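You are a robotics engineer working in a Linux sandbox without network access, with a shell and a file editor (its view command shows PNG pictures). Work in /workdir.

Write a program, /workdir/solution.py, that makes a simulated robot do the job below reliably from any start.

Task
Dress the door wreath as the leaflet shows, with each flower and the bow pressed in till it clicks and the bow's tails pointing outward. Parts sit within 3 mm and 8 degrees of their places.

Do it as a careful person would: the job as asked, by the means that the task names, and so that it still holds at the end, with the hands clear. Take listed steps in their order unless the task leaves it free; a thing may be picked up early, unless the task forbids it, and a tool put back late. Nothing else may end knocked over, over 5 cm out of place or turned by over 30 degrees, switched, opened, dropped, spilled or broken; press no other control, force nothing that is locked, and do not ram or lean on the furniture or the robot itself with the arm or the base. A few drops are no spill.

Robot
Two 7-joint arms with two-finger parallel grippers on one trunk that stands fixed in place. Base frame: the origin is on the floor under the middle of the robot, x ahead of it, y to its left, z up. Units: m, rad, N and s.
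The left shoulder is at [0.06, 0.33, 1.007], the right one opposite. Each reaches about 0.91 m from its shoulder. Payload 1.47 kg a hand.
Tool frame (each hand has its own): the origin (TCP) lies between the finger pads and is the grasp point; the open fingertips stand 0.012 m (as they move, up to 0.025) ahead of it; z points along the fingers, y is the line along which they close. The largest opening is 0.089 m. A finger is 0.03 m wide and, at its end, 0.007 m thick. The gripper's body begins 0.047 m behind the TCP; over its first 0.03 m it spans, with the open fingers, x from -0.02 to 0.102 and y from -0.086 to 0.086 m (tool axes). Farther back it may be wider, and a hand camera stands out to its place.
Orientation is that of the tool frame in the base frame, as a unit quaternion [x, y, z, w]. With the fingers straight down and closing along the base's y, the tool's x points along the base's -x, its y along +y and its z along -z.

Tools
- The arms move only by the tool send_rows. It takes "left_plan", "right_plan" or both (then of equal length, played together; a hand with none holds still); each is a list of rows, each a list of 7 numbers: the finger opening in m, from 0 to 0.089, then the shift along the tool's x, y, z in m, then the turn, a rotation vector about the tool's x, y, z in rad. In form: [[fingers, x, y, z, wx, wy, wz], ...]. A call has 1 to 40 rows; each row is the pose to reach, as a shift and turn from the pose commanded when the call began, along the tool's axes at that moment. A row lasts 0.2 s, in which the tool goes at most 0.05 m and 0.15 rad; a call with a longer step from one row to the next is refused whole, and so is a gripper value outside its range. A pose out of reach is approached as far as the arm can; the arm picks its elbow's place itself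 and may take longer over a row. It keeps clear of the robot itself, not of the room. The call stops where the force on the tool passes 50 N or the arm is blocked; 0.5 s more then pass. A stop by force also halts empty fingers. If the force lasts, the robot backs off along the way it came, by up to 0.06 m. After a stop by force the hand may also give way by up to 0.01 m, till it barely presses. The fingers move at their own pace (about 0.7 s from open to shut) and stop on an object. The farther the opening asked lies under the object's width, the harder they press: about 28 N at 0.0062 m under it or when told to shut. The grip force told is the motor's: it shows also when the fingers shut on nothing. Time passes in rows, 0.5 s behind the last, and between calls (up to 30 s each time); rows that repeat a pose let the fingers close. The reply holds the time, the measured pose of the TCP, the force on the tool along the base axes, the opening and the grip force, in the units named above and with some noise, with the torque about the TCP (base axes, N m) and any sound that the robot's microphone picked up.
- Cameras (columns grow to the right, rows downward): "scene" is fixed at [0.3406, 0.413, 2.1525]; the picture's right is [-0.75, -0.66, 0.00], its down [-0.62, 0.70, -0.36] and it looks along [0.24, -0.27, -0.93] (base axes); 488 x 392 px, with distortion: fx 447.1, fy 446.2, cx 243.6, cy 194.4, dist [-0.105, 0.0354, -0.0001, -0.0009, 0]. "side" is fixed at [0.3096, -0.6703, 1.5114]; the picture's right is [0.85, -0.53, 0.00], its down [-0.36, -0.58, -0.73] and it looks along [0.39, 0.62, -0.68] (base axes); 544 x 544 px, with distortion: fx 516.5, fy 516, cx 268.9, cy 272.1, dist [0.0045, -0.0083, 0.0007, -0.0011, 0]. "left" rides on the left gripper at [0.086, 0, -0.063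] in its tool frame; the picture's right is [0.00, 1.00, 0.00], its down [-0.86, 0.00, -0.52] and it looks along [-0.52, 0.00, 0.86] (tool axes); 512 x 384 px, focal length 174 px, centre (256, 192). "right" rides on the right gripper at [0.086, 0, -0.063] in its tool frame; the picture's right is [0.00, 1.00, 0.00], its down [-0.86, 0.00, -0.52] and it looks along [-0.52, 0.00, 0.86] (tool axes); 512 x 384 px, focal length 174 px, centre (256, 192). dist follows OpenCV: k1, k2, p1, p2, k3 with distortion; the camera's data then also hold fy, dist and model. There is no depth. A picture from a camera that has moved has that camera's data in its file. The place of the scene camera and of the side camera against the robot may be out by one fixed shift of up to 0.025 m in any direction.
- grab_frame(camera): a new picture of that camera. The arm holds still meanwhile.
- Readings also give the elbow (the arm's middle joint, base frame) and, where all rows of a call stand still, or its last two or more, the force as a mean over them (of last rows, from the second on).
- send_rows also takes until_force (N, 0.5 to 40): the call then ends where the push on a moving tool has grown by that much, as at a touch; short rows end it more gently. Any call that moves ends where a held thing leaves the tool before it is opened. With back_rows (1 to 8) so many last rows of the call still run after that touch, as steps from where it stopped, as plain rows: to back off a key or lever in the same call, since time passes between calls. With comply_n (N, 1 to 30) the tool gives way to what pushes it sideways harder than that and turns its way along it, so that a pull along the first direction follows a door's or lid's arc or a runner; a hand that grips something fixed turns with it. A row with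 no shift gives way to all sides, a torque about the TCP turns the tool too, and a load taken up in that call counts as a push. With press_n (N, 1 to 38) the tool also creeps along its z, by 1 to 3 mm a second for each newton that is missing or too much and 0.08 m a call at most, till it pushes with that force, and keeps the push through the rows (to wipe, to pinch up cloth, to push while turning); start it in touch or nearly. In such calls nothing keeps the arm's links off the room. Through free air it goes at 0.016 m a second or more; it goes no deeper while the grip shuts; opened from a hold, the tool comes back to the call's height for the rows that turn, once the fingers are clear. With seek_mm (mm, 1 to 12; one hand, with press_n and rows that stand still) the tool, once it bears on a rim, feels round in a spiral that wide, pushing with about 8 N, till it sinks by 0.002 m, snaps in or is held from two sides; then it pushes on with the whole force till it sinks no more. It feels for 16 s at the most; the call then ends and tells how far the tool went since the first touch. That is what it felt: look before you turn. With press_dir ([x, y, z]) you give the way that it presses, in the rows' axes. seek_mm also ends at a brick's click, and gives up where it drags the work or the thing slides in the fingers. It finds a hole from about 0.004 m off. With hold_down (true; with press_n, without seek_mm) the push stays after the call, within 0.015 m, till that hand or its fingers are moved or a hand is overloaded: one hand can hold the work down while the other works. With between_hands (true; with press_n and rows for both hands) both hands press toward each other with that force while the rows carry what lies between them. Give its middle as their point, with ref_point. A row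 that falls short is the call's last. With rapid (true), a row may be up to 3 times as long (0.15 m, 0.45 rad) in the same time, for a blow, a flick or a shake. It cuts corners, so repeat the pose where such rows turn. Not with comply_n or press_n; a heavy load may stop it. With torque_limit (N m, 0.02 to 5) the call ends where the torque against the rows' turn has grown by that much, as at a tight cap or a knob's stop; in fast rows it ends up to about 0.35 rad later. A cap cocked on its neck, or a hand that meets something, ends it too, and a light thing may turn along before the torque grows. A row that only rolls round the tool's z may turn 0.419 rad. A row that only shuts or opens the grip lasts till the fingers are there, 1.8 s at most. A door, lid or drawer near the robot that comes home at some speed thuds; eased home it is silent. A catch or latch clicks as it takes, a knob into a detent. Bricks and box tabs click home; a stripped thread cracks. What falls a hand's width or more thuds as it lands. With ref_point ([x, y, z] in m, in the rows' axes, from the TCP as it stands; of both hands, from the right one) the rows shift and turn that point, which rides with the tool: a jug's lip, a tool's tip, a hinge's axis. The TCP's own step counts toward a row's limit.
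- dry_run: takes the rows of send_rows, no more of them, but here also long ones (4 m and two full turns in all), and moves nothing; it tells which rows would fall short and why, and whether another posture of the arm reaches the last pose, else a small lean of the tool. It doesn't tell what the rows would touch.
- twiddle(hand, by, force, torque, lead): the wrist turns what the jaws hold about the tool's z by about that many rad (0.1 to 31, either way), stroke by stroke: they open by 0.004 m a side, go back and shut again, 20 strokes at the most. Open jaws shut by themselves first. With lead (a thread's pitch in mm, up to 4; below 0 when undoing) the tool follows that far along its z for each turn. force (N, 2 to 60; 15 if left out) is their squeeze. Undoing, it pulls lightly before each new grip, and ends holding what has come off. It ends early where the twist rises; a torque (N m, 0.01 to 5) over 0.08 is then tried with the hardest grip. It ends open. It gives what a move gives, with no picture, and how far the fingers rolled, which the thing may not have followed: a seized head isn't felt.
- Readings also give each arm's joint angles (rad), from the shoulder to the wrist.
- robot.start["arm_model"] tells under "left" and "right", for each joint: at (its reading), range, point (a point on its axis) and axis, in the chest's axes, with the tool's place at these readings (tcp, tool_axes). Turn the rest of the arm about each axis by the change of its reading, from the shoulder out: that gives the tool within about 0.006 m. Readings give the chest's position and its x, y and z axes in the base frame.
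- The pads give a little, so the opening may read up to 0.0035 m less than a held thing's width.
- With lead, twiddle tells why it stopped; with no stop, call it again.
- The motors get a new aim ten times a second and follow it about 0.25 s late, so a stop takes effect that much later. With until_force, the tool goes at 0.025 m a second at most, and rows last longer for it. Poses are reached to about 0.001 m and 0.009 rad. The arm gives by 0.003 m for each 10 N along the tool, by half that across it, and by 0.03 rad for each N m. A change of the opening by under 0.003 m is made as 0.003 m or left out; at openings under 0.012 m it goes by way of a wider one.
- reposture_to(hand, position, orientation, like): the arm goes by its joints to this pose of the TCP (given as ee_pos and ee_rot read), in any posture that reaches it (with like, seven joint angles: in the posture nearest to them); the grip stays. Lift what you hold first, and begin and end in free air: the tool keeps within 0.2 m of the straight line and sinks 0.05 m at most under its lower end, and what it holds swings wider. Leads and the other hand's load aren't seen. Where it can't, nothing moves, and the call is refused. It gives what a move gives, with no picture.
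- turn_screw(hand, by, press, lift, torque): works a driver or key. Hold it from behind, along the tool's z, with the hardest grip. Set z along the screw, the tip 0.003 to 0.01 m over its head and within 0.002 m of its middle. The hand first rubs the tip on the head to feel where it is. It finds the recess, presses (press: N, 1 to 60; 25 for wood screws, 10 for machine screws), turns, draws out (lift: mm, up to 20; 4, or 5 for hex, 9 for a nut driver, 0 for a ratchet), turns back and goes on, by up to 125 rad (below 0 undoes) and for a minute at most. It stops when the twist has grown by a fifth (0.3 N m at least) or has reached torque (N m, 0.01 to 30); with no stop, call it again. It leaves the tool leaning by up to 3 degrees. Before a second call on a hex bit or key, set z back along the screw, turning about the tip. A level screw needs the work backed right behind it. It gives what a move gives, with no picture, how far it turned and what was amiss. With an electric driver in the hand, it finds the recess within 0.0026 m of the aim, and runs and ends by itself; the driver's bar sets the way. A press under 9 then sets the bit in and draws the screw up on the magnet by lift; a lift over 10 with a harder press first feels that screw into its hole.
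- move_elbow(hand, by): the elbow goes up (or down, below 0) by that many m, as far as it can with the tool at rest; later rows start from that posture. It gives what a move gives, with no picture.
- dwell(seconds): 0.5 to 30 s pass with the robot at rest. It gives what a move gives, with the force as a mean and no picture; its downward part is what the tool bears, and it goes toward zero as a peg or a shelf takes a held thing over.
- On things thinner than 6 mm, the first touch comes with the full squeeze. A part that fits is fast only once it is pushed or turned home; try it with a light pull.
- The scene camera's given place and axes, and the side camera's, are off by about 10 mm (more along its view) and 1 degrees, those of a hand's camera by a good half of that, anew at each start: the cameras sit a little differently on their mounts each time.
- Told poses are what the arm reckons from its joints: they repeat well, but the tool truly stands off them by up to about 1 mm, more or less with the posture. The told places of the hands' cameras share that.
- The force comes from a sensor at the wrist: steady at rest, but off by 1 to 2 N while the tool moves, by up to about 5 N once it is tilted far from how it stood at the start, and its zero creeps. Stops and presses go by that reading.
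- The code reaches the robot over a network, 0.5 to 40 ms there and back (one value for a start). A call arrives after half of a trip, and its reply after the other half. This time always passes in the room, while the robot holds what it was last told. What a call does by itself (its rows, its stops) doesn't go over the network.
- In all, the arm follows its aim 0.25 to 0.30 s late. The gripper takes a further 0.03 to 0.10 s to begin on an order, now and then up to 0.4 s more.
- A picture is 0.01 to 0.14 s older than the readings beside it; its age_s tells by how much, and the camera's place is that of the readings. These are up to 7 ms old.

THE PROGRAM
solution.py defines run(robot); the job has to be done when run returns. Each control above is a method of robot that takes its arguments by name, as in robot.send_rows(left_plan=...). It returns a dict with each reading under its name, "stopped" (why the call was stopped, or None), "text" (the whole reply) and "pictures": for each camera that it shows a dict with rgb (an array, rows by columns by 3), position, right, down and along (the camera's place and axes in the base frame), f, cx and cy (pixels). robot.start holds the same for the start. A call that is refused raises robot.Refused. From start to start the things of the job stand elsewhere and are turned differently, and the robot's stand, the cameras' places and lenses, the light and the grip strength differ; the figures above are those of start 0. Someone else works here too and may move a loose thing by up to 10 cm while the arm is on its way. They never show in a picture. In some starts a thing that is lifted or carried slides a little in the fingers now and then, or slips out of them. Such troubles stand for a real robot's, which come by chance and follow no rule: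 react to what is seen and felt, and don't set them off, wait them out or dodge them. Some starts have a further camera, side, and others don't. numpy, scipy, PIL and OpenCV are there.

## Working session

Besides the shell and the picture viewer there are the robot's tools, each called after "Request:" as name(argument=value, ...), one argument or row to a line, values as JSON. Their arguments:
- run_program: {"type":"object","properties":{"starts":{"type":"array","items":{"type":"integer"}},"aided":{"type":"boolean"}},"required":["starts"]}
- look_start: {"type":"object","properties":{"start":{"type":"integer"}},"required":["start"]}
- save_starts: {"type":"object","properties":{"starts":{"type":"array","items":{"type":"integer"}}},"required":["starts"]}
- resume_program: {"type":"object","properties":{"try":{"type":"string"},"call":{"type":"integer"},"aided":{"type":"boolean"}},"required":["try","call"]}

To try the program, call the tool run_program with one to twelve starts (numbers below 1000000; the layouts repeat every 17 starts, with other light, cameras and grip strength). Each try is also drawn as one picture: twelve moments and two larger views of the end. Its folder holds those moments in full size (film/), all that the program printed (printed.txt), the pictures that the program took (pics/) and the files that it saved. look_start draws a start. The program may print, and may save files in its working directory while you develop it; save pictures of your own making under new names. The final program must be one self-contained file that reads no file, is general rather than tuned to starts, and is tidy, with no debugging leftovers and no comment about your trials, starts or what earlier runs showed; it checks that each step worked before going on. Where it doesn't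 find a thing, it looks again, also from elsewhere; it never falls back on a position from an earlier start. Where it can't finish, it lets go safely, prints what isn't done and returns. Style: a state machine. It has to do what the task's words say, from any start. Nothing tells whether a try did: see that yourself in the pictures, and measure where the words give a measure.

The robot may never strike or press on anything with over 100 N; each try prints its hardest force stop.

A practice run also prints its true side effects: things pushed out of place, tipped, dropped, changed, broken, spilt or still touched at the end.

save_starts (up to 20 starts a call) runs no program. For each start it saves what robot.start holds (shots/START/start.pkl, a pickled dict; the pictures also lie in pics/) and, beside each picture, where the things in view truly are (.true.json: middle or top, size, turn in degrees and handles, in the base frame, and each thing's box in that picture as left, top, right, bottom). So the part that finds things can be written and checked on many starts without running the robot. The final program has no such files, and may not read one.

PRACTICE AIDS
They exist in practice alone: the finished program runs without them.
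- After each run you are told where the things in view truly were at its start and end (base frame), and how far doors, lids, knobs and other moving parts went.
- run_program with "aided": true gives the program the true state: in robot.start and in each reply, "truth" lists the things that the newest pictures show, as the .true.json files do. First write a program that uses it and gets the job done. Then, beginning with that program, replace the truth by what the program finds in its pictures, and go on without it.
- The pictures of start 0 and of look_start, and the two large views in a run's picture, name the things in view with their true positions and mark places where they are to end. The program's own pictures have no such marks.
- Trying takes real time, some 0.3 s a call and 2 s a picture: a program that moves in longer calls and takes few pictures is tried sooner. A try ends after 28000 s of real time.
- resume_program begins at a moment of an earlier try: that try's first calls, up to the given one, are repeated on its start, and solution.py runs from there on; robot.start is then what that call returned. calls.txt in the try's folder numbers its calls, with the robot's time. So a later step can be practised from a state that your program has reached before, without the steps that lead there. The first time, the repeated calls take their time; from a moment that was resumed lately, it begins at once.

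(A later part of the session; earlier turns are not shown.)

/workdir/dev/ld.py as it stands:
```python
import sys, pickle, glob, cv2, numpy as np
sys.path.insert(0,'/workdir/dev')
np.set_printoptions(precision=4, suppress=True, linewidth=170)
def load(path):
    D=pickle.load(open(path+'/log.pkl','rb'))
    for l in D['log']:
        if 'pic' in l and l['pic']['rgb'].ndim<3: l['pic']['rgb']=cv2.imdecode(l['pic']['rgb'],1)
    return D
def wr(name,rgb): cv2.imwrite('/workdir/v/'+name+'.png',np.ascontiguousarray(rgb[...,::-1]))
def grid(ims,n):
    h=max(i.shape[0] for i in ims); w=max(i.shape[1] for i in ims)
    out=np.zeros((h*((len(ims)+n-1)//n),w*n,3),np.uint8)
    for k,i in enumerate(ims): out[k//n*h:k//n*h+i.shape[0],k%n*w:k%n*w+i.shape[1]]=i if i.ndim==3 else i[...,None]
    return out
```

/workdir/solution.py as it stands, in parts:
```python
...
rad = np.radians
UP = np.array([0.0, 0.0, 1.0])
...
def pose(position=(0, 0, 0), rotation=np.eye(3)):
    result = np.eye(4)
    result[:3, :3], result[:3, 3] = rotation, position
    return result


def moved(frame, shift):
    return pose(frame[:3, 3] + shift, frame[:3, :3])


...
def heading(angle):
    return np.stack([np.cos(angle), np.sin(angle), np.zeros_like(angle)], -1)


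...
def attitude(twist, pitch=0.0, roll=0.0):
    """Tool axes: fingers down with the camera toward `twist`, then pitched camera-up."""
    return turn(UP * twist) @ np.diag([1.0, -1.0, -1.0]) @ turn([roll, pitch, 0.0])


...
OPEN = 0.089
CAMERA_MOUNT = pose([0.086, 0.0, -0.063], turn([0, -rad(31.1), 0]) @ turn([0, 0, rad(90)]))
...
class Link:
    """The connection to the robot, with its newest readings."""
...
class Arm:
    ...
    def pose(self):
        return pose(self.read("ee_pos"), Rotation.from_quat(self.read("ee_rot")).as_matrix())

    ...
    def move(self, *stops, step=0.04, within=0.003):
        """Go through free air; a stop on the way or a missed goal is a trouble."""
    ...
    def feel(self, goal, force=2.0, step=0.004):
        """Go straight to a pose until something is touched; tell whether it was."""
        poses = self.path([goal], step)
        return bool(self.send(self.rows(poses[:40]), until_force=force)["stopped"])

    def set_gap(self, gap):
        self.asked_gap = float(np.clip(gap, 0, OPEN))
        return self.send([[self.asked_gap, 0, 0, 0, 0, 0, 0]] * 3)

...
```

```bash
cd /workdir && cat sol/80_job.py
```

```text
# ---------------------------------------------------------------------------- the job

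# Places to look over the table from, as (x, y on the arm's side, z, twist and pitch in degrees).
SURVEYS = [
    [(0.50, 0.52, 1.0, 0, 40), (0.50, 0.28, 1.0, 0, 40), (0.50, 0.04, 1.0, 0, 40)],
    [(0.66, 0.60, 0.96, 0, 32), (0.68, 0.40, 0.96, 0, 32), (0.68, 0.20, 0.96, 0, 32), (0.52, 0.08, 0.96, 0, 25)],
    [(0.50, 0.58, 0.94, 30, 20), (0.50, 0.40, 0.94, 0, 15), (0.50, 0.22, 0.94, 0, 15), (0.66, 0.06, 0.94, -40, 30)],
]
# Calibration pictures of the wreath: twist and pitch in degrees, distance, and how far short they aim.
CALIBRATION = [(0, 30, 0.24, 0), (65, 30, 0.2, 0.03), (40, 0, 0.2, 0.05), (-40, 0, 0.2, 0.05),
               (-65, 30, 0.2, 0.03), (0, 25, 0.17, 0.06), (0, 42, 0.2, 0.03)]
MOST_STATES = 70            # to go through for one part
GOOD_MATCH = 0.45
# Where to try a part round the measured place of its socket.
TAPS = [radius * heading(k * 2 * np.pi / count) for radius, count in ((0.0014, 6), (0.0028, 12)) for k in range(count)]


class State(Enum):
    PREPARE = auto()        # find the wreath and calibrate both hand cameras on it
    NEXT = auto()           # take the leaflet's next line
    SEARCH = auto()         # find a part of that kind
    INSPECT = auto()        # see from close by how it lies
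    PICK = auto()
    MEASURE = auto()        # see with the other hand how it sits in the fingers
    STAGE = auto()          # lay it down in the wreath's middle, to take it in a better way
    INSERT = auto()
    CHECK = auto()          # see that it stands in its socket
    ALIGN = auto()          # turn the bow's tails outward
    PRESS = auto()
    REVIEW = auto()         # look over the finished wreath
    RECOVER = auto()
    FINISH = auto()
    END = auto()


@dataclass
class Step:
    """A line of the leaflet, and how far the work on it has come."""
    kind: Kind
    socket: int
    spot: np.ndarray = None         # the rough place of its head
    part: np.ndarray = None         # its pose where it rests
    relief: Relief = None           # what is round it there
    held: np.ndarray = None         # its pose in the tool frame
    portrait: View = None           # the holder's picture of it when that pose was measured
    states: int = 0
    troubles: int = 0
    searches: int = 0
    stagings: int = 0
    measurings: int = 0             # since it was picked
    taps: int = 0
    alignings: int = 0
    pressings: int = 0
    clicks: int = None              # how many had been heard before it went in


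class Job:
    def __init__(self, robot):
        self.link = Link(robot)
        self.arms = [Arm(self.link, "left"), Arm(self.link, "right")]
        self.wreaths = {}
        self.placed = []
        self.step = Step(*LEAFLET[0])
        self.overviews, self.visited, self.surveys = [], [], 0

    def run(self):
        state = State.PREPARE
        while state is not State.END:
            self.step.states += 1
            if self.step.states > MOST_STATES:
                state = State.FINISH
            try:
                state = getattr(self, state.name.lower())()
            except Trouble as trouble:
                print(f"{self.step.kind.name}, {state.name.lower()}: {trouble}")
                self.step.troubles += 1
                state = State.RECOVER

    # ------------------------------------------------------------------------ helpers

    @property
    def wreath(self):
        return self.wreaths[self.arm]

    def other(self, arm):
        return self.arms[1 - self.arms.index(arm)]

    def take(self, arm):
        """Work with this arm, with the other one out of its way."""
        self.other(arm).park()
        self.arm = arm

    def taker(self, spot):
        """The arm that is best placed to take a part from this spot to the step's socket."""
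        top = self.wreath.top(self.step.socket)
        return min(self.arms, key=lambda arm: apart(spot, arm.shoulder) + 0.3 * apart(top, arm.shoulder))

    def survey(self, arm, places):
        self.take(arm)
        views = []
        for x, y, z, twist, pitch in places:
            arm.travel(arm.within_reach(pose([x, y * arm.sign, z], attitude(rad(twist) * arm.sign, rad(pitch)))), within=0.02)
            views.append(arm.look())
        return views

    def spots(self, views):
        """Loose parts of the wanted kind in these pictures."""
        kind = self.step.kind
        found = [entry for view in views for entry in spot_parts(view, kind, self.wreath.table)]
        taken = [(self.wreath.top(socket), other.radius + 0.008) for other, socket in self.placed
                 if other is not COLLAR or kind is COLLAR]
        return [(spot, clear) for spot, clear in found if all(apart(spot, top) > reach for top, reach in taken)]

    def close_up(self, target, back, side):
        arm, azimuth = self.arm, self.arm.azimuth(target)
        pitch = rad(np.interp(apart(target, arm.shoulder), [0.7, 0.85], [20, 42]))
        aim = target - back * heading(azimuth) + side * heading(azimuth + np.pi / 2)
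        arm.travel(arm.viewpoint(aim, 0.15, attitude(azimuth, pitch), self.wreath.table + 0.11), within=0.01)
        return arm.look()

    def round_socket(self):
        return Relief(self.wreath.top(self.step.socket), self.wreath, self.placed)

    def placings(self):
        step = self.step
        return plan_placings(self.arm, step.kind, step.held, self.arm.gap + 0.002, self.wreath, step.socket, self.round_socket())

    def can_place(self):
        """Whether the held part can go to its socket without being laid down and taken anew."""
        placings = self.placings()
        return bool(placings) and (placings[0].cost < DETOUR or self.step.stagings > 0)

    def clicked(self):
        return self.step.clicks is not None and self.link.clicks > self.step.clicks

    def beside(self):
        return [(kind, self.wreath.seated(kind, socket)) for kind, socket in self.placed]

    def stands_in_socket(self, kind, socket, part):
        head = kind.head[2] * UP
        off = carry(part, head) - carry(self.wreath.seated(kind, socket), head)
        return np.linalg.norm(off[:2]) < 0.005 and abs(off[2]) < 0.006 and tilt(part) < rad(15)

    def tails_error(self):
        return wrapped(self.wreath.outward(self.step.socket) - bearing(self.step.part[:3, 0]))

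    def sight(self, placing):
        """The top of the step's socket, seen with the hand turned as it will be; follows any turn of the wreath."""
        arm, socket = self.arm, self.step.socket
        lifted = moved(placing.tool, 0.045 * UP)
        slant = np.clip(attitude_angles(lifted[:3, :3])[1], rad(-5), rad(20))
        line = lifted[:3, :3] @ [-np.sin(slant), 0, np.cos(slant)]
        span = self.wreath.top(socket) - carry(lifted, CAMERA_MOUNT[:3, 3])
        arm.travel(arm.within_reach(moved(lifted, span - line * span[2] / line[2]), 0.004), within=0.01)
        view = arm.look()
        filled = [socket for kind, socket in self.placed if kind is not COLLAR]
        rough = align_sockets(view, self.wreath, np.setdiff1d(np.arange(SOCKETS), filled), 0, 0.2, 0)
        top = sight_socket(view, rough.top(socket), 0.004)
        if top is None:
            raise Trouble("its socket is not to be seen")
        change = wrapped(bearing(top - self.wreath.centre) - self.wreath.outward(socket))
        for wreath in self.wreaths.values():
            wreath.angle += change
        return top

    def rise(self, height=APPROACH):
        self.arm.move(self.arm.within_reach(moved(self.arm.pose, height * UP), 0.0005), step=0.012, within=np.inf)

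    def let_go(self):
        self.arm.set_gap(self.arm.gap + 0.002 + RELEASE)
        self.step.held = None
        self.rise()

    def seize(self, grasps):
        """Take the part by the first of these grasps that the arm can do; False if the part has gone."""
        arm, step = self.arm, self.step
        for grasp in grasps[:4]:
            if arm.get_to(grasp.above(), grasp.tool):
                break
        else:
            raise Trouble("there is no way to take it")
        arm.set_gap(grasp.opening)
        if Window(arm.look(), step.kind, carry(step.part, step.kind.head)).overlap(step.part) < 0.3:
            raise Trouble("it is no longer where it was seen")
        arm.move(grasp.above(), within=0.001)
        if arm.feel(grasp.tool):
            if arm.miss(grasp.tool) > 0.0035:
                raise Trouble("the fingers met something on the way down")
            arm.move(moved(arm.pose, 0.001 * UP))
        if not arm.grip(grasp.hold):
            arm.set_gap(grasp.opening)
            raise Trouble("the fingers did not get hold of it")
        step.held, step.measurings = np.linalg.inv(arm.pose) @ step.part, 0

    def lower(self, mouth, depth):
        """Try the held part in its socket from this pose; tell whether it went in, else lift it off."""
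        arm = self.arm
        arm.move(moved(mouth, 0.004 * UP), step=0.01, within=0.0005)
        free = np.array(arm.read("contact_force"))
        for _ in range(4):
            touched = mouth[2, 3] - arm.pose[2, 3] < 0.003 and arm.feel(moved(mouth, -0.0035 * UP), 1.5, 0.0004)
            touched = touched or arm.feel(moved(mouth, -depth * UP), 2.5, 0.0008)
            sunk = mouth[2, 3] - arm.pose[2, 3]
            if not touched:
                return True
            push = (arm.read("contact_force") - free) * [1, 1, 0]
            if sunk < 0 or np.linalg.norm(push) < 0.6:
                break
            mouth = moved(mouth, 0.0006 * unit(push))       # it binds: give way
        if sunk > 0.0055 and not self.has_slid(0.6):
            return True
        arm.move(moved(arm.pose, (sunk + 0.004) * UP), step=0.003)
        return False

    def has_slid(self, least_likeness):
        step = self.step
        return likeness(step.kind, step.held, step.portrait, self.arm.look()) < least_likeness

    def lay_down(self):
        """Lay the held part in the wreath's middle, turned so that it can be taken well."""
        arm, step = self.arm, self.step
        spot = self.wreath.centre - 0.02 * heading(arm.azimuth(self.wreath.centre))
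        spot[2] = self.wreath.table + PLATE_HEIGHT
        relief = Relief(spot, self.wreath, self.placed)

        def whole_cost(setdown):
            cost, _, resting = setdown
            again = best_grasps(self.taker(spot), step.kind, resting, relief, self.wreath, step.socket, self.round_socket())
            return cost + (again[0][0] if again else 3 * DETOUR)

        for _, tool, resting in sorted(plan_setdowns(arm, step.kind, step.held, arm.gap, spot, relief), key=whole_cost)[:4]:
            if arm.get_to(moved(tool, 0.02 * UP), tool):
                arm.feel(moved(tool, -0.002 * UP), step=0.001)
                self.let_go()
                step.spot = carry(resting, step.kind.head)
                return
        raise Trouble("there is no way to lay it down")

    # ------------------------------------------------------------------------ states

    def prepare(self):
        for arm in self.arms:
            if arm in self.wreaths:
                continue
            views = self.survey(arm, SURVEYS[self.step.troubles % len(SURVEYS)])
            rough = next(filter(None, map(find_wreath, reversed(views))), None)
            if rough is None:
                raise Trouble("the wreath is not to be seen")
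            azimuth, shots, offsets = arm.azimuth(rough.centre), [], []
            for twist, pitch, distance, short in CALIBRATION:
                aim, rotation = rough.centre - short * heading(azimuth), attitude(azimuth + rad(twist), rad(pitch))
                arm.travel(arm.viewpoint(aim, distance, rotation, NOMINAL_TABLE + 0.1), within=0.02)
                shots.append(arm.look())
                offsets.append(arm.pose[:3, 3] - shots[-1].told[:3, 3])
            arm.told_offset = np.mean(offsets, axis=0)
            wreath = calibrate(arm, shots, rough)
            if wreath is None:
                raise Trouble("the sockets are not clear in the pictures")
            self.wreaths[arm] = wreath
            self.overviews += views
        return State.NEXT

    def next(self):
        left = [line for line in LEAFLET if line not in self.placed]
        if not left:
            return State.REVIEW
        self.step = Step(*left[0])
        return State.SEARCH

    def search(self):
        step = self.step
        side = np.sign(np.sin(self.wreath.outward(step.socket) + 0.1))

        def far_side(spot):
            return (spot[1] - self.wreath.centre[1]) * side < -0.1

        while True:
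            spots = [(spot, clear - far_side(spot)) for spot, clear in self.spots(self.overviews)
                     if all(kind is not step.kind or apart(spot, place) > 0.03 for kind, place in self.visited)]
            if spots:
                step.spot, merit = max(spots, key=lambda entry: entry[1])
                if not far_side(step.spot) or step.searches:
                    self.visited.append((step.kind, step.spot))
                    return State.INSPECT
            if step.searches > 2 * len(SURVEYS):
                return State.FINISH
            places = SURVEYS[step.searches % len(SURVEYS)]
            step.searches += 1
            self.overviews = [view for arm in sorted(self.arms, key=lambda arm: arm.sign * side) for view in self.survey(arm, places)]
            self.visited = []

    def inspect(self):
        step = self.step
        self.take(self.taker(step.spot))
        self.arm.set_gap(OPEN)
        views = [self.close_up(step.spot, 0.07, 0)]
        near = [(clear - 5 * apart(spot, step.spot), spot) for spot, clear in self.spots(views) if apart(spot, step.spot) < 0.14]
        if near:
            step.spot = max(near, key=lambda entry: entry[0])[1]
        views += [self.close_up(step.spot, 0, side) for side in (0.07, -0.07)]
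        fit = fit_resting(views, step.kind, step.spot, self.beside())
        if fit.overlaps().min() < GOOD_MATCH:
            near = [spot for spot, _ in self.spots(views[-1:]) if 0.015 < apart(spot, step.spot) < 0.14]
            step.spot = min(near, key=lambda spot: apart(spot, step.spot), default=None)
            raise Trouble("the close pictures do not show it")
        step.part, step.spot = fit.part, carry(fit.part, step.kind.head)
        if self.stands_in_socket(step.kind, step.socket, step.part):
            return State.CHECK
        self.visited.append((step.kind, step.spot))
        step.relief = Relief(step.spot, self.wreath, self.placed)
        step.relief.add_seen(views, step.kind, step.part)
        return State.PICK

    def pick(self):
        step = self.step
        ranked = best_grasps(self.arm, step.kind, step.part, step.relief, self.wreath, step.socket, self.round_socket())
        self.seize([grasp for _, grasp in ranked])
        self.rise()
        return State.MEASURE if self.can_place() else State.STAGE

    def measure(self):
        arm, watcher, step = self.arm, self.other(self.arm), self.step
        step.measurings += 1
        if step.measurings > 4:
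            return State.STAGE
        station = np.array([self.wreath.centre[0] - 0.12, 0.1 * arm.sign, self.wreath.table + 0.146])
        sight, dip = rad(70) * arm.sign, rad(22)
        eye = station - 0.15 * (np.cos(dip) * heading(sight) - np.sin(dip) * UP)
        rotation = attitude(sight, rad(61))
        raised = dip * (step.kind is not COLLAR)
        shots = []
        for turned in (attitude(sight, np.clip(stem_pitch(step.held) - raised, -rad(20), rad(20))),
                       attitude(sight - arm.sign * np.pi / 2, rad(15), -arm.sign * raised)):
            arm.travel(pose(station - turned @ carry(step.held, step.kind.head), turned))
            if not shots:
                watcher.set_gap(0)
                watcher.travel(pose(eye - rotation @ CAMERA_MOUNT[:3, 3], rotation), within=0.01)
                step.portrait = arm.look()
                shots.append((step.portrait, step.portrait.tool))
            shots.append((watcher.look(), moved(arm.pose, self.wreaths[watcher].centre - self.wreath.centre)))
        held, overlaps = fit_held(step.kind, step.held, arm.gap, shots)
        watcher.park()
        if np.median(overlaps) > GOOD_MATCH:
            step.held = held
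        if overlaps[1:].min() < GOOD_MATCH:
            raise Trouble("it is not clear how it sits in the fingers")
        return State.INSERT if self.can_place() else State.STAGE

    def stage(self):
        self.step.stagings += 1
        self.lay_down()
        return State.INSPECT

    def insert(self):
        arm, step = self.arm, self.step
        error = self.sight(self.placings()[0]) - self.wreath.top(step.socket)
        for placing in self.placings()[:4]:
            mouth = moved(placing.tool, error)
            if arm.get_to(moved(mouth, 0.025 * UP), moved(mouth, -placing.depth * UP)):
                break
        else:
            raise Trouble("there is no way to its socket")
        arm.move(moved(mouth, 0.01 * UP), step=0.01)
        before, step.portrait = step.portrait, arm.look()
        if likeness(step.kind, step.held, before, step.portrait) < 0.42:
            raise Trouble("it has slid in the fingers on the way")
        step.clicks, offset = self.link.clicks, np.zeros(3)
        for _ in range(7):
            if self.lower(moved(mouth, offset), placing.depth):
                self.let_go()
                step.spot = carry(self.wreath.seated(step.kind, step.socket), step.kind.head)
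                return State.CHECK
            if self.has_slid(0.75):
                raise Trouble("it has slid in the fingers at the socket")
            offset = TAPS[step.taps % len(TAPS)]
            step.taps += 1
        raise Trouble("it did not go into its socket")

    def check(self):
        step = self.step
        self.arm.set_gap(OPEN)
        views = [self.close_up(step.spot, 0.02, side) for side in (0.05, -0.05)]
        fit = fit_resting(views, step.kind, step.spot, self.beside(), tilting=False)
        if fit.overlaps().min() < GOOD_MATCH or not self.stands_in_socket(step.kind, step.socket, fit.part):
            raise Trouble("it does not stand in its socket")
        step.part = fit.part
        if step.kind is BOW and abs(self.tails_error()) > rad(6 if step.pressings or step.alignings > 1 else 3):
            return State.ALIGN
        if step.kind is COLLAR or self.clicked():
            self.placed.append((step.kind, step.socket))
            return State.NEXT
        return State.PRESS

    def align(self):
        arm, step = self.arm, self.step
        relief, stem = self.round_socket(), pose(step.part[:3, 3])
        step.alignings += 1
        turns = np.array([stem @ pose(rotation=turn(UP * angle)) @ np.linalg.inv(stem)
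                          for angle in np.linspace(0, self.tails_error(), 13)])

        def cost(grasp):
            tools = turns @ grasp.tool
            positions, rotations = tools[:, :3, 3], tools[:, :3, :3]
            points = hand_points(grasp.hold.width, grasp.hold.width + RELEASE)
            blocked = relief.clearance(positions, rotations, points).min() < 0.001
            return np.inf if blocked else grasp.cost + reach_cost(arm, positions, rotations, APPROACH).max()

        ranked = sorted(((cost(grasp), grasp) for grasp in plan_grasps(arm, BOW, step.part, relief)), key=lambda entry: entry[0])
        self.seize([grasp for cost, grasp in ranked if np.isfinite(cost)])
        arm.move(*(turns @ arm.pose))
        self.let_go()
        return State.CHECK

    def press(self):
        arm, step = self.arm, self.step
        top = carry(self.wreath.seated(step.kind, step.socket), step.kind.height * UP)
        top[:2] = step.part[:2, 3]
        twist = self.wreath.angle if step.kind is BOW else arm.azimuth(top)      # between the bow's loops
        for pitch in rad(np.arange(0, 56, 5)):
            rotation = attitude(twist, pitch)
            lowest = rotation @ [-0.011 * (pitch > 0), 0, fingertip(0) - 0.004] - 0.004 * UP
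            touch = pose(top - lowest, rotation)
            if arm.slack(touch[:3, 3] - 0.015 * UP, rotation[:, 2]) > 0.008:
                break
        arm.set_gap(0)
        if not arm.get_to(moved(touch, 0.008 * UP), moved(touch, -0.01 * UP)):
            raise Trouble("there is no way to press it")
        if step.clicks is None:
            step.clicks = self.link.clicks
        step.pressings += 1
        for force in (8, 11, 14):
            touched = arm.feel(moved(touch, -0.018 * UP), force, 0.001)
            arm.move(moved(touch, 0.006 * UP), step=0.01)
            if self.clicked() or not touched:
                break
        if not self.clicked():
            raise Trouble("it did not click")
        if step.kind is BOW:
            return State.CHECK
        self.placed.append((step.kind, step.socket))
        return State.NEXT

    def review(self):
        self.arm.set_gap(OPEN)
        view = self.close_up(self.wreath.centre + 0.08 * UP, 0.02, 0)
        for kind, socket in self.placed:
            if kind is not COLLAR:
                head = carry(self.wreath.seated(kind, socket), kind.head)
                if not any(apart(spot, head) < 0.015 for spot, _ in spot_parts(view, kind, head[2] - 0.026)):
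                    print(f"The last look does not show the {kind.name} on socket {socket} clearly.")
        return State.FINISH

    def recover(self):
        if len(self.wreaths) < len(self.arms):
            return State.PREPARE
        step = self.step
        if (step.kind, step.socket) in self.placed:
            return State.FINISH
        if step.held is not None and not self.arm.holds():
            step.spot = carry(self.arm.pose @ step.held, step.kind.head)
            step.spot[2], step.held = self.wreath.table + 0.025, None
        self.other(self.arm).park()
        self.rise()
        if step.held is not None:
            return State.MEASURE
        if self.clicked():          # it is fast now, and pulling at it would lift the wreath
            return State.CHECK
        return State.SEARCH if step.spot is None else State.INSPECT

    def finish(self):
        tasks = [self.other(self.arm).park, self.arm.park]
        if self.step.held is not None and self.arm.holds():
            tasks.insert(1, self.lay_down)
        for task in tasks:
            try:
                task()
            except Trouble as trouble:
                print(f"While withdrawing: {trouble}")
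        left = [f"{kind.name} on socket {socket}" for kind, socket in LEAFLET if (kind, socket) not in self.placed]
        print("Not done: " + ", ".join(left) if left else "The wreath is dressed.")
        return State.END


def run(robot):
    Job(robot).run()
```

```bash
cd /workdir && cat dev/off.py dev/brief.py && ls runs/016_start17 && sed -n 1,200p runs/016_start17/printed.txt | cut -c1-220 | grep -v '^ *$' | tail -75
```

```text
import sys; sys.path[:0]=['/workdir','/workdir/dev']
from ld import *
import types, glob
s=types.ModuleType('s'); sys.modules['s']=s
exec(compile(''.join(open(f).read() for f in sorted(glob.glob('/workdir/sol/*.py'))),'sol','exec'),s.__dict__)
RUNS=['runs/010_start19']+[f'runs/011_start{n}' for n in (18,20,21,23,24,25,27,31)]
class FakeArm(s.Arm):
    def __init__(a,side):
        a.side=side; a.sign=1 if side=='left' else -1; a.shoulder=np.array([0.06,0.33*a.sign,1.007]); a.mount=s.CAMERA_MOUNT; a._g=0.089; a.told_offset=np.zeros(3); a.asked_gap=0.089
    gap=property(lambda a:a._g)
def views(D):
    arms={h:FakeArm(h) for h in ('left','right')}
    for l in D['log']:
        if 'pic' in l:
            a=arms[l['side']]; a._g=l['gap']; l['view']=s.View(l['pic'],a)
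    return arms
def u8(x): return np.clip(x*210,0,255).astype(np.uint8)
def kind_of(name):
    for k,n in [(s.COLLAR,'collar'),(s.DAISY,'daisy'),(s.BOW,'bow'),(s.YELLOW,'yellow'),(s.RED,'red'),(s.PINK,'pink'),(s.PURPLE,'purple')]:
        if n in name: return k
def calibrated(r):
    C=pickle.load(open('/workdir/dev/cal.pkl','rb')); D=load(r); arms=views(D); D['w']={}
    for h,a in arms.items(): a.mount,a.told_offset,c,an,ra=C[r,h]; D['w'][h]=s.Wreath(c,an,ra)
    D['arms']=arms; return D
def groups(D):
    G={}
    for l in D['log']:
        if l['tag'][0]=='part': G.setdefault((l['tag'][1],tuple(l['tag'][2]),l['tag'][3],l['tag'][4]),[]).append(l['view'])
    return G
def overlay(w,part,z=2):
    im=cv2.resize(u8(w.rgb*(0.6+0.4*w.weight)),None,fx=z,fy=z,interpolation=cv2.INTER_CUBIC); d=w.draw(part)
    for c in range(d.shape[2]):
        m=(cv2.resize(d[...,c],None,fx=z,fy=z)>0.5).astype(np.uint8); cv2.drawContours(im,cv2.findContours(m,cv2.RETR_LIST,cv2.CHAIN_APPROX_NONE)[0],-1,[(0,255,255),(255,0,255),(255,255,0)][c],1)
    return im
def loadrun(r):
    D=load(r if r.startswith('runs') else glob.glob(f'/workdir/runs/{r}*')[0]); arms=views(D); D['w']={}
    for h,(m,o,c,an,ra) in D['cal'].items(): a=arms[h]; a.mount,a.told_offset=m,o; D['w'][h]=s.Wreath(c,an,ra)
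    D['arms']=arms; D['V']=[l['view'] for l in D['log']]; return D
def kindn(n): return [k for k in s.KINDS if k.name==n][0]
def shots_of(D,f): own=D['V'][f['own']]; return [(own,own.tool)]+[(D['V'][n],T) for n,T in f['others']]
def heldfit(D,f,part=None):
    k=kindn(f['kind']); shots=shots_of(D,f); fr=[s.on_fingers(v,T,f['gap'],k) for v,T in shots]
    P=np.linalg.inv(fr[0])@shots[0][1]@(f['part'] if part is None else part); head=s.carry(P,k.head)
    return s.Fit([s.Window(v,k,head,T,stem_only=k.round and n>0) for n,((v,_),T) in enumerate(zip(shots,fr))],P)
def restfit(D,f):
    k=kindn(f['kind']); head=s.carry(f['part'],k.head)
    return s.Fit([s.Window(D['V'][n],k,head,beside=[(kindn(a),p) for a,p in f.get('beside',[])]) for n in f['views']],f['part'])
def overlay(w,part,z=2):
    im=cv2.resize(u8(w.rgb*(0.6+0.4*w.weight[...,-1:])),None,fx=z,fy=z,interpolation=cv2.INTER_CUBIC); d=w.draw(part)
    for c in range(d.shape[2]):
        m=(cv2.resize(d[...,c],None,fx=z,fy=z)>0.5).astype(np.uint8); cv2.drawContours(im,cv2.findContours(m,cv2.RETR_LIST,cv2.CHAIN_APPROX_NONE)[0],-1,[(0,255,255),(255,0,255),(255,255,0)][c],1)
    return im
def showfit(F,z=2): return [overlay(w,F.part,z) for w in F.windows]
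def tr(D,n,k,near):
    T=[t for t in D['log'][n]['truth'] or [] if all(w in t['name'] for w in k.name.split())]
    T=[t for t in T if np.linalg.norm(np.array(t['centre'])-near)<0.05]
    return min(T,key=lambda t:np.linalg.norm(np.array(t['centre'])-near)) if T else None
import sys,re,glob
# one line per part
for p in sys.argv[1:]:
  for f in sorted(glob.glob(f'/workdir/runs/{p}*/printed.txt')):
    print('#',f.split('/')[-2]); out=''
    for l in open(f):
        l=l.rstrip(); x=l.strip()
        if not x: continue
        if '==' in l: print(out); out=l.replace('== ','')+': '
        elif x.startswith('fit'): m=re.search(r'q(\S+).*?tilt (\d+)',x); out+=f"f{m[1][1:]}"+(f"t{m[2]}" if m[2]!='0' else '')+(' y'+x.split('yawerr ')[1] if 'yawerr' in x else '')+' '
        elif x.startswith('held'): q=eval(re.search(r'q(\[.*?\])',x)[1]); out+=f"h{min(q):.2f} ".replace('0.','.')
        elif x.startswith('feel 1.5'): out+='x' if 'True' in x else '-'
        elif x.startswith('feel 2.5'): out+='X' if 'True' in x else 'o '
        elif x.startswith('like'): out+='L'+x[6:8]+x[8]+' '
        elif x.startswith('feel 2'): out+='T ' if 'True' in x else ''
        elif x.startswith('grip'): out+=f"g{float(x.split()[-1]):.0f} "
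        elif x.startswith('reposture'): out+='R ' if 'True' in x else 'R! '
        elif 'heard' in x: out+=x.split('heard:')[1].strip()[:8]+' '
        elif x.startswith('STOP'): out+='<'+x[5:60]+'> '
        elif re.match(r'\[\d+\] (stage|align|review)',x): out+=x.split()[1].upper()+' '
        elif not l.startswith(' '): out+='{'+(l.split(', ',1)[-1] if not l.startswith('Not') else l)[:48]+'} '
    print(out[:700])
calls.txt
film
film.png
log.pkl
pics
printed.txt
solution.py
   feel 11 True [0 0 0] left [-0.4  0.7 20.9] dF [ 0.1 -0.6  0.8] stopped in row 11 (left hand): the force on the tool changed by as much as was asked; the commanded pose now lies on the row's line, as far along as t
   feel 14 True [0 0 0] left [-0.2 -0.4 20.7] dF [-0.9  0.6  2.3] stopped in row 13 (left hand): the force on the tool changed by as much as was asked; the commanded pose now lies on the row's line, as far along as t
bow, press: it did not click
  [567] recover l
  [568] inspect l
   fit #87 q0.84 at [0.547 0.05  0.769] tilt 0 | err [-1.6 -0.3  0.9] true tilt 0 yawerr 0.1
  [577] check l
   fit #90 q0.90 at [0.548 0.05  0.769] tilt 0 | err [-1.4 -0.3  0.9] true tilt 0 yawerr -0.0
  [583] press l
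   feel 8 True [0 0 0] left [ 0.6 -0.4 20.9] dF [-0.1  0.   0.9] stopped in row 12 (left hand): the force on the tool changed by as much as was asked; the commanded pose now lies on the row's line, as far along as t
   feel 11 True [0 0 0] left [ 0.1  0.3 21.1] dF [-0.7  0.3  1.2] stopped in row 11 (left hand): the force on the tool changed by as much as was asked; the commanded pose now lies on the row's line, as far along as t
   feel 14 True [0 0 0] left [ 0.3 -0.1 20.9] dF [-0.9  0.5  1.4] stopped in row 12 (left hand): the force on the tool changed by as much as was asked; the commanded pose now lies on the row's line, as far along as t
bow, press: it did not click
  [600] recover l
  [602] inspect l
   fit #92 q0.85 at [0.548 0.049 0.769] tilt 0 | err [-1.4 -0.8  1.1] true tilt 0 yawerr 0.0
  [610] check l
   fit #95 q0.90 at [0.548 0.049 0.77 ] tilt 0 | err [-1.5 -0.7  1.6] true tilt 0 yawerr 0.1
  [616] press l
   feel 8 True [0 0 0] left [ 0.4  0.2 20.9] dF [-0.4  0.2  0.7] stopped in row 11 (left hand): the force on the tool changed by as much as was asked; the commanded pose now lies on the row's line, as far along as t
   feel 11 True [0 0 0] left [ 0.7 -0.2 20.9] dF [-0.2  0.7  1.2] stopped in row 11 (left hand): the force on the tool changed by as much as was asked; the commanded pose now lies on the row's line, as far along as t
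   feel 14 True [0 0 0] left [-0.4 -0.5 21. ] dF [-0.3  0.3  0.8] stopped in row 12 (left hand): the force on the tool changed by as much as was asked; the commanded pose now lies on the row's line, as far along as t
bow, press: it did not click
  [633] recover l
  [634] inspect l
   fit #97 q0.85 at [0.548 0.049 0.769] tilt 0 | err [-1.3 -0.7  1.3] true tilt 0 yawerr -0.0
  [643] check l
   fit #100 q0.90 at [0.548 0.049 0.77 ] tilt 0 | err [-1.2 -0.7  1.7] true tilt 0 yawerr 0.0
  [649] press l
   feel 8 True [0 0 0] left [ 0.5 -0.7 20.9] dF [0.1 0.3 0.7] stopped in row 12 (left hand): the force on the tool changed by as much as was asked; the commanded pose now lies on the row's line, as far along as t
   feel 11 True [0 0 0] left [-0.2  0.1 21.1] dF [-0.4  0.3  1.1] stopped in row 11 (left hand): the force on the tool changed by as much as was asked; the commanded pose now lies on the row's line, as far along as t
   feel 14 True [0 0 0] left [ 0.2 -0.1 20.9] dF [-1.   0.8  1.3] stopped in row 12 (left hand): the force on the tool changed by as much as was asked; the commanded pose now lies on the row's line, as far along as t
bow, press: it did not click
  [665] recover l
  [667] inspect l
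   fit #102 q0.85 at [0.548 0.049 0.769] tilt 0 | err [-1.4 -0.8  1.1] true tilt 0 yawerr -0.0
  [676] check l
   fit #105 q0.89 at [0.548 0.049 0.769] tilt 0 | err [-1.4 -0.8  1. ] true tilt 0 yawerr -0.0
  [682] press l
   feel 8 True [0 0 0] left [-0.1 -0.3 20.9] dF [-0.1  0.4  0.7] stopped in row 12 (left hand): the force on the tool changed by as much as was asked; the commanded pose now lies on the row's line, as far along as t
   feel 11 True [0 0 0] left [ 0.3  0.2 20.9] dF [-0.7  0.5  1.1] stopped in row 10 (left hand): the force on the tool changed by as much as was asked; the commanded pose now lies on the row's line, as far along as t
   feel 14 True [0 0 0] left [ 0.7 -0.1 21.1] dF [-0.3  0.   1. ] stopped in row 13 (left hand): the force on the tool changed by as much as was asked; the commanded pose now lies on the row's line, as far along as t
bow, press: it did not click
  [699] recover l
  [700] inspect l
   fit #107 q0.85 at [0.547 0.049 0.769] tilt 0 | err [-1.6 -0.7  1.1] true tilt 0 yawerr -0.1
  [709] check l
   fit #110 q0.89 at [0.548 0.049 0.769] tilt 0 | err [-1.3 -0.7  1. ] true tilt 0 yawerr -0.1
  [715] press l
   feel 8 True [0 0 0] left [ 0.8  0.5 20.9] dF [-0.4  0.4  0.8] stopped in row 11 (left hand): the force on the tool changed by as much as was asked; the commanded pose now lies on the row's line, as far along as t
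   feel 11 True [0 0 0] left [ 0.2 -0.6 20.9] dF [-0.5  0.4  1.5] stopped in row 11 (left hand): the force on the tool changed by as much as was asked; the commanded pose now lies on the row's line, as far along as t
   feel 14 True [0 0 0] left [ 0.4 -0.2 21. ] dF [-0.6  0.4  1.5] stopped in row 13 (left hand): the force on the tool changed by as much as was asked; the commanded pose now lies on the row's line, as far along as t
bow, press: it did not click
  [732] recover l
  [734] inspect l
   fit #112 q0.84 at [0.547 0.049 0.769] tilt 0 | err [-1.8 -0.9  0.9] true tilt 0 yawerr 0.2
  [742] check l
   fit #115 q0.90 at [0.547 0.049 0.769] tilt 0 | err [-1.6 -0.8  1. ] true tilt 0 yawerr 0.2
  [749] press l
   feel 8 True [0 0 0] left [ 0.4  0.5 20.9] dF [-0.4  0.4  1.1] stopped in row 10 (left hand): the force on the tool changed by as much as was asked; the commanded pose now lies on the row's line, as far along as t
   feel 11 True [0 0 0] left [ 0.3 -0.6 20.8] dF [-0.7  0.3  1.2] stopped in row 12 (left hand): the force on the tool changed by as much as was asked; the commanded pose now lies on the row's line, as far along as t
   feel 14 True [0 0 0] left [-0.1  0.3 21. ] dF [-0.8  0.6  1.9] stopped in row 12 (left hand): the force on the tool changed by as much as was asked; the commanded pose now lies on the row's line, as far along as t
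bow, press: it did not click
  [766] recover l
  [767] inspect l
   fit #117 q0.84 at [0.547 0.049 0.769] tilt 0 | err [-0.7 -0.6  0.9] true tilt 0 yawerr -0.8
  [776] check l
   fit #120 q0.90 at [0.547 0.05  0.769] tilt 0 | err [-0.6 -0.5  1.2] true tilt 0 yawerr -0.7
  [782] press l
   feel 8 True [0 0 0] left [ 0.9 -0.4 20.9] dF [-0.2  0.3  0.4] stopped in row 12 (left hand): the force on the tool changed by as much as was asked; the commanded pose now lies on the row's line, as far along as t
   feel 11 True [0 0 0] left [-0.2  0.2 20.9] dF [-0.4  0.2  0.9] stopped in row 11 (left hand): the force on the tool changed by as much as was asked; the commanded pose now lies on the row's line, as far along as t
   feel 14 True [0 0 0] left [-0.5 -0.2 21.1] dF [-0.4  0.4  1.1] stopped in row 12 (left hand): the force on the tool changed by as much as was asked; the commanded pose now lies on the row's line, as far along as t
bow, press: it did not click
  [798] recover l
  [800] finish l
```

```bash
cd /workdir && sed -n 270,330p runs/016_start17/calls.txt | cut -c1-200
```

```text
270 351.2 s send_rows
271 352.5 s send_rows
272 352.5 s dry_run
273 355.5 s send_rows
274 355.5 s grab_frame
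275 355.5 s dry_run
276 357.5 s send_rows
277 357.5 s grab_frame
278 358.0 s dry_run
279 361.1 s send_rows
280 362.9 s send_rows
281 362.9 s grab_frame
282 364.1 s send_rows
283 366.4 s send_rows
284 367.8 s send_rows
285 368.9 s send_rows
286 372.3 s send_rows
287 373.6 s send_rows
288 375.2 s send_rows
289 377.0 s send_rows
290 377.0 s dry_run
291 381.7 s send_rows
292 382.7 s send_rows
293 382.7 s grab_frame
294 382.7 s dry_run
295 384.6 s send_rows
296 384.7 s grab_frame
297 387.1 s send_rows
298 387.1 s dry_run
299 389.9 s send_rows
300 392.7 s send_rows
301 393.8 s send_rows
302 396.4 s send_rows
303 397.5 s send_rows
304 400.4 s send_rows
305 401.6 s send_rows
306 403.1 s send_rows
307 404.9 s send_rows
308 404.9 s dry_run
309 407.5 s send_rows
310 407.5 s grab_frame
311 407.5 s dry_run
312 409.5 s send_rows
313 409.5 s grab_frame
314 409.5 s dry_run
315 411.7 s send_rows
316 411.7 s grab_frame
317 413.9 s send_rows
318 413.9 s dry_run
319 416.0 s send_rows
320 416.0 s grab_frame
321 416.0 s dry_run
322 418.0 s send_rows
323 418.0 s grab_frame
324 420.1 s send_rows
325 420.1 s dry_run
326 422.9 s send_rows
327 425.6 s send_rows
328 426.8 s send_rows
329 429.7 s send_rows
330 430.8 s send_rows
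```

```bash
cd /workdir && grep -h -A2 "press [lr]" runs/016_start*/printed.txt runs/012_start0/printed.txt | grep -v "^--" | cut -c1-100 | head -60; cat shots/0/pics/*scene*.true.json | python -c "
import json,sys
d=json.load(sys.stdin)
T=d if isinstance(d,list) else d.get('things',d)
for t in T:
    if 'bow' in str(t.get('name','')): print(t)
"
```

```text
  [154] press l
    [160] heard: snap
   feel 8 True [-24   0   0] left [ 0.   0.5 20.2] dF [-0.4  0.1  1. ] stopped in row 10 (left hand)
  [385] press l
   feel 8 True [0 0 0] left [ 0.6 -0.7 21. ] dF [-0.2  0.5  1.2] stopped in row 12 (left hand): the 
   feel 11 True [0 0 0] left [ 0.1  0.3 21.1] dF [-0.5  0.7  1.3] stopped in row 10 (left hand): the
  [418] press l
   feel 8 True [0 0 0] left [ 0.3 -0.2 20.9] dF [-0.2  0.3  0.9] stopped in row 11 (left hand): the 
   feel 11 True [0 0 0] left [ 0.2 -0.3 21.1] dF [-0.1  0.2  1.6] stopped in row 12 (left hand): the
  [451] press l
   feel 8 True [0 0 0] left [ 0.2 -0.3 21. ] dF [-0.7  0.   0.9] stopped in row 11 (left hand): the 
   feel 11 True [0 0 0] left [-0.1  0.5 21.2] dF [-0.4  0.6  1. ] stopped in row 10 (left hand): the
  [484] press l
   feel 8 True [0 0 0] left [ 0.8  0.7 20.9] dF [-0.2  0.5  0.7] stopped in row 11 (left hand): the 
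   feel 11 True [0 0 0] left [ 0.3 -0.7 21. ] dF [-0.7  0.5  1.4] stopped in row 12 (left hand): the
  [517] press l
   feel 8 True [0 0 0] left [ 0.3  0.1 21. ] dF [-0.6  0.3  0.7] stopped in row 11 (left hand): the 
   feel 11 True [0 0 0] left [ 0.1  0.2 20.9] dF [-0.4  0.4  1.2] stopped in row 10 (left hand): the
  [550] press l
   feel 8 True [0 0 0] left [ 0.9  0.2 20.9] dF [-0.1 -0.1  0.6] stopped in row 11 (left hand): the 
   feel 11 True [0 0 0] left [-0.4  0.7 20.9] dF [ 0.1 -0.6  0.8] stopped in row 11 (left hand): the
  [583] press l
   feel 8 True [0 0 0] left [ 0.6 -0.4 20.9] dF [-0.1  0.   0.9] stopped in row 12 (left hand): the 
   feel 11 True [0 0 0] left [ 0.1  0.3 21.1] dF [-0.7  0.3  1.2] stopped in row 11 (left hand): the
  [616] press l
   feel 8 True [0 0 0] left [ 0.4  0.2 20.9] dF [-0.4  0.2  0.7] stopped in row 11 (left hand): the 
   feel 11 True [0 0 0] left [ 0.7 -0.2 20.9] dF [-0.2  0.7  1.2] stopped in row 11 (left hand): the
  [649] press l
   feel 8 True [0 0 0] left [ 0.5 -0.7 20.9] dF [0.1 0.3 0.7] stopped in row 12 (left hand): the for
   feel 11 True [0 0 0] left [-0.2  0.1 21.1] dF [-0.4  0.3  1.1] stopped in row 11 (left hand): the
  [682] press l
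   feel 8 True [0 0 0] left [-0.1 -0.3 20.9] dF [-0.1  0.4  0.7] stopped in row 12 (left hand): the 
   feel 11 True [0 0 0] left [ 0.3  0.2 20.9] dF [-0.7  0.5  1.1] stopped in row 10 (left hand): the
  [715] press l
   feel 8 True [0 0 0] left [ 0.8  0.5 20.9] dF [-0.4  0.4  0.8] stopped in row 11 (left hand): the 
   feel 11 True [0 0 0] left [ 0.2 -0.6 20.9] dF [-0.5  0.4  1.5] stopped in row 11 (left hand): the
  [749] press l
   feel 8 True [0 0 0] left [ 0.4  0.5 20.9] dF [-0.4  0.4  1.1] stopped in row 10 (left hand): the 
   feel 11 True [0 0 0] left [ 0.3 -0.6 20.8] dF [-0.7  0.3  1.2] stopped in row 12 (left hand): the
  [782] press l
   feel 8 True [0 0 0] left [ 0.9 -0.4 20.9] dF [-0.2  0.3  0.4] stopped in row 12 (left hand): the 
   feel 11 True [0 0 0] left [-0.2  0.2 20.9] dF [-0.4  0.2  0.9] stopped in row 11 (left hand): the
  [181] press l
    [188] heard: snap
   feel 8 True [-14   0   0] left [ 0.5  0.  19.5] dF [-0.1 -0.2  0.5] stopped in row 12 (left hand)
  [177] press l
    [184] heard: snap
   feel 8 True [-24   0   0] left [ 0.8 -0.3 20. ] dF [0.2 0.  0.1] stopped in row 13 (left hand): t
  [145] press l
    [152] heard: snap
   feel 8 True [-32   0   0] left [ 0.2 -0.1 18.9] dF [0.3 0.  0.7] stopped in row 12 (left hand): t
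  [144] press l
    [151] heard: snap
   feel 8 True [-32   0   0] left [ 0.5 -0.1 20.3] dF [-0.2  0.1  0.4] stopped in row 13 (left hand)
  [556] press r
    [564] heard: snap
   feel 8 True [23 15  0] left [ 0.3 -0.2 20. ] dF [-0.1  0.1  0.7]
  [677] press r
    [685] heard: snap
   feel 8 True [27  0  0] left [ 0.6  0.1 18.8] dF [0.1 0.2 0.7]
{'name': 'blue ribbon bow', 'centre': [0.857, -0.39, 0.759], 'size': [0.06, 0.052, 0.038], 'yaw': -55.0, 'tilt': 0, 'foot_top_z': [0.74, 0.778], 'box': [278, 86, 293, 101]}
```

```bash
cd /workdir && ls runs/016_start17/film | head -20; ls runs/016_start17/pics | wc -l; ls runs/016_start17/pics | sed -n 100,140p
```

```text
00_0s.png
01_36s.png
02_64s.png
03_101s.png
04_146s.png
05_206s.png
06_257s.png
07_357s.png
08_492s.png
09_643s.png
10_715s.png
11_803s.png
252
242_left.png
245_left.json
245_left.png
263_left.json
263_left.png
266_left.json
266_left.png
269_left.json
269_left.png
273_left.json
273_left.png
287_left.json
287_left.png
288_right.json
288_right.png
291_right.json
291_right.png
296_left.json
296_left.png
300_left.json
300_left.png
307_left.json
307_left.png
313_left.json
313_left.png
317_left.json
317_left.png
321_left.json
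321_left.png
334_left.json
334_left.png
337_left.json
337_left.png
352_left.json
352_left.png
355_left.json
355_left.png
358_left.json
358_left.png
362_left.json
362_left.png
```

```bash
cd /workdir && cat > dev/e_bow.py <<'EOF'

np.set_printoptions(precision=4, suppress=True, linewidth=200)
def run(robot):
    link=Link(robot); 
    import types
    class R: pass
    arm=Arm.__new__(Arm); arm.link=link; arm.side='left'; arm.sign=1; arm.shoulder=np.array([0.06,0.33,1.007]); arm.asked_gap=OPEN; arm.mount=CAMERA_MOUNT; arm.told_offset=np.zeros(3); arm.roll_sign=1
    arm.parking=pose([0.45, 0.40, 0.98], attitude(0, rad(20)))
    link.reading=robot.dwell(seconds=0.5)
    def bow():
        r=robot.grab_frame(camera='scene')
        t=[t for t in r['truth'] if 'bow' in t['name']]
        if not t:
            r=robot.grab_frame(camera='left'); t=[t for t in r['truth'] if 'bow' in t['name']]
        print(t); return t[0]
    t=bow(); stem=np.array(t['centre'])-0.013*heading(rad(t['yaw']-90)); print(stem)
    arm.set_gap(0)
    touch=pose([stem[0],stem[1],0.786+0.0244],attitude(rad(TW)))
    arm.move(moved(touch,0.04*UP)); arm.move(moved(touch,0.008*UP))
    for f in FORCES:
        touched=arm.feel(moved(touch,-0.018*UP),f,0.001)
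        print(f,touched,((arm.pose-touch)[:3,3]*1000).round(1),link.reading['text'] if f==FORCES[0] else [l for l in link.reading['text'].split('\n') if 'heard' in l])
        arm.move(moved(touch,0.006*UP),step=0.01)
        if link.clicks: break
    arm.move(moved(touch,0.08*UP)); arm.set_gap(OPEN); bow()
EOF
(cat sol/*.py dev/e_bow.py; echo "TW=0; FORCES=(14,17,20,24,28,32)") > solution.py; python -c "import solution"
```

```text
(no output)
```

Request:
resume_program(
  try="016_start17",
  call=296,
  aided=true,
)

```text
start 17: the program crashed; ended at 417 s after 15 calls; force stops 1, the hardest at 50 N; side effects: dw rose on the floor; dw bow is still touched; picture: runs/017_start17/film.png
truly, at the start (base frame, m): leaf collar middle [0.744, 0.395, 0.745], turned -174.0 degrees; leaf collar middle [0.805, 0.279, 0.745], turned 67.0 degrees; leaf collar middle [0.745, -0.165, 0.745], turned -26.0 degrees; leaf collar middle [0.745, -0.265, 0.745], turned 4.0 degrees; blue ribbon bow middle [0.857, -0.39, 0.759], turned -55.0 degrees; purple paper rose middle [0.495, -0.254, 0.752], turned -128.0 degrees; red paper gerbera middle [0.653, 0.537, 0.758], turned 166.0 degrees; white paper daisy middle [0.636, 0.35, 0.762], turned -90.0 degrees; pink paper rose middle [0.636, -0.322, 0.766], turned -90.0 degrees; yellow paper gerbera middle [0.688, -0.474, 0.758], turned -115.0 degrees; white paper daisy middle [0.512, 0.248, 0.758], turned 43.0 degrees; white paper daisy middle [0.636, -0.178, 0.762], turned -90.0 degrees; yellow paper gerbera middle [0.86, 0.48, 0.758], turned 69.0 degrees; pink paper rose middle [0.591, 0.24, 0.766], turned 72.0 degrees; white paper daisy middle [0.517, -0.145, 0.758], turned 72.0 degrees; red paper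 gerbera middle [0.556, -0.376, 0.758], turned -77.0 degrees
truly, at the end (base frame, m): leaf collar middle [0.744, 0.395, 0.745], turned -174.0 degrees; leaf collar middle [0.805, 0.279, 0.745], turned 67.0 degrees; leaf collar middle [0.745, -0.165, 0.745], turned -26.0 degrees; leaf collar middle [0.745, -0.265, 0.745], turned 4.0 degrees; blue ribbon bow middle [0.655, 0.037, 0.762], turned -89.0 degrees; purple paper rose middle [0.495, -0.254, 0.752], turned -128.0 degrees; red paper gerbera middle [0.653, 0.537, 0.758], turned 166.0 degrees; white paper daisy middle [0.636, 0.35, 0.762], turned -90.0 degrees; pink paper rose middle [0.636, -0.322, 0.766], turned -90.0 degrees; yellow paper gerbera middle [0.688, -0.474, 0.758], turned -115.0 degrees; white paper daisy middle [0.512, 0.248, 0.758], turned 43.0 degrees; white paper daisy middle [0.636, -0.178, 0.762], turned -90.0 degrees; yellow paper gerbera middle [0.86, 0.48, 0.758], turned 69.0 degrees; pink paper rose middle [0.591, 0.24, 0.766], turned 72.0 degrees; white paper daisy middle [0.517, -0.145, 0.758], turned 72.0 degrees; red paper gerbera middle [0.556, -0.376, 0.758], turned -77.0 degrees
[{'name': 'blue ribbon bow', 'centre': [0.66, 0.031, 0.764], 'size': [0.06, 0.052, 0.038], 'yaw': -98.0, 'tilt': 46, 'foot_top_z': [0.729, 0.799]}]
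[0.6729 0.0292 0.764 ]
14 True [ 4.1 -0.5  7.7] time_s: 395.4
left_ee_pos: [0.677, 0.0287, 0.8181]
left_ee_rot: [1.0, 0.001, 0.009, 0.003]
left_contact_force: [-0.2, -0.7, 2.9]
left_torque: [0.04, 0.02, -0.02]
left_finger_gap: 0.0
left_grasp_force: 23.0
left_joint angles: [0.103, 1.019, 0.646, 1.082, -0.588, 1.19, 0.712]
left_elbow: [0.3269, 0.2711, 1.1249]
right_ee_pos: [0.4505, -0.4005, 0.9794]
right_ee_rot: [0.984, 0.001, 0.176, -0.002]
right_contact_force: [0.6, 0.5, 0.9]
right_torque: [-0.08, 0.11, -0.02]
right_finger_gap: 0.0
right_grasp_force: 22.3
right_joint angles: [-0.288, -0.497, 0.077, 2.588, 0.176, 0.712, -0.333]
right_elbow: [-0.029, -0.299, 1.2889]
left joints allow a turn about the tool's z of: [3.84, -2.618]
chest position: [0.0, 0.0001, 1.0071]
chest axes: [[1.0, 0.0, 0.0001], [0.0, 1.0, 0.0], [-0.0001, 0.0, 1.0]]
stopped in row 16 (left hand): the force on the tool changed by as much as was asked; the commanded pose now lies on the row's line, as far along as the tool got
17 True [ 4.8 -2.2  6.1] []
20 True [ 2.1 -4.2 -0.3] []
24 False [ 4.8 -2.9 -2. ] []
Traceback (most recent call last):
  File "solution.py", line 1579, in run
    arm.move(moved(touch,0.006*UP),step=0.01)
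    ~~~~~~~~^^^^^^^^^^^^^^^^^^^^^^^^^^^^^^^^^
  File "solution.py", line 227, in move
    raise Trouble(f"the {self.side} arm fell short")
<run_path>.Trouble: the left arm fell short
```

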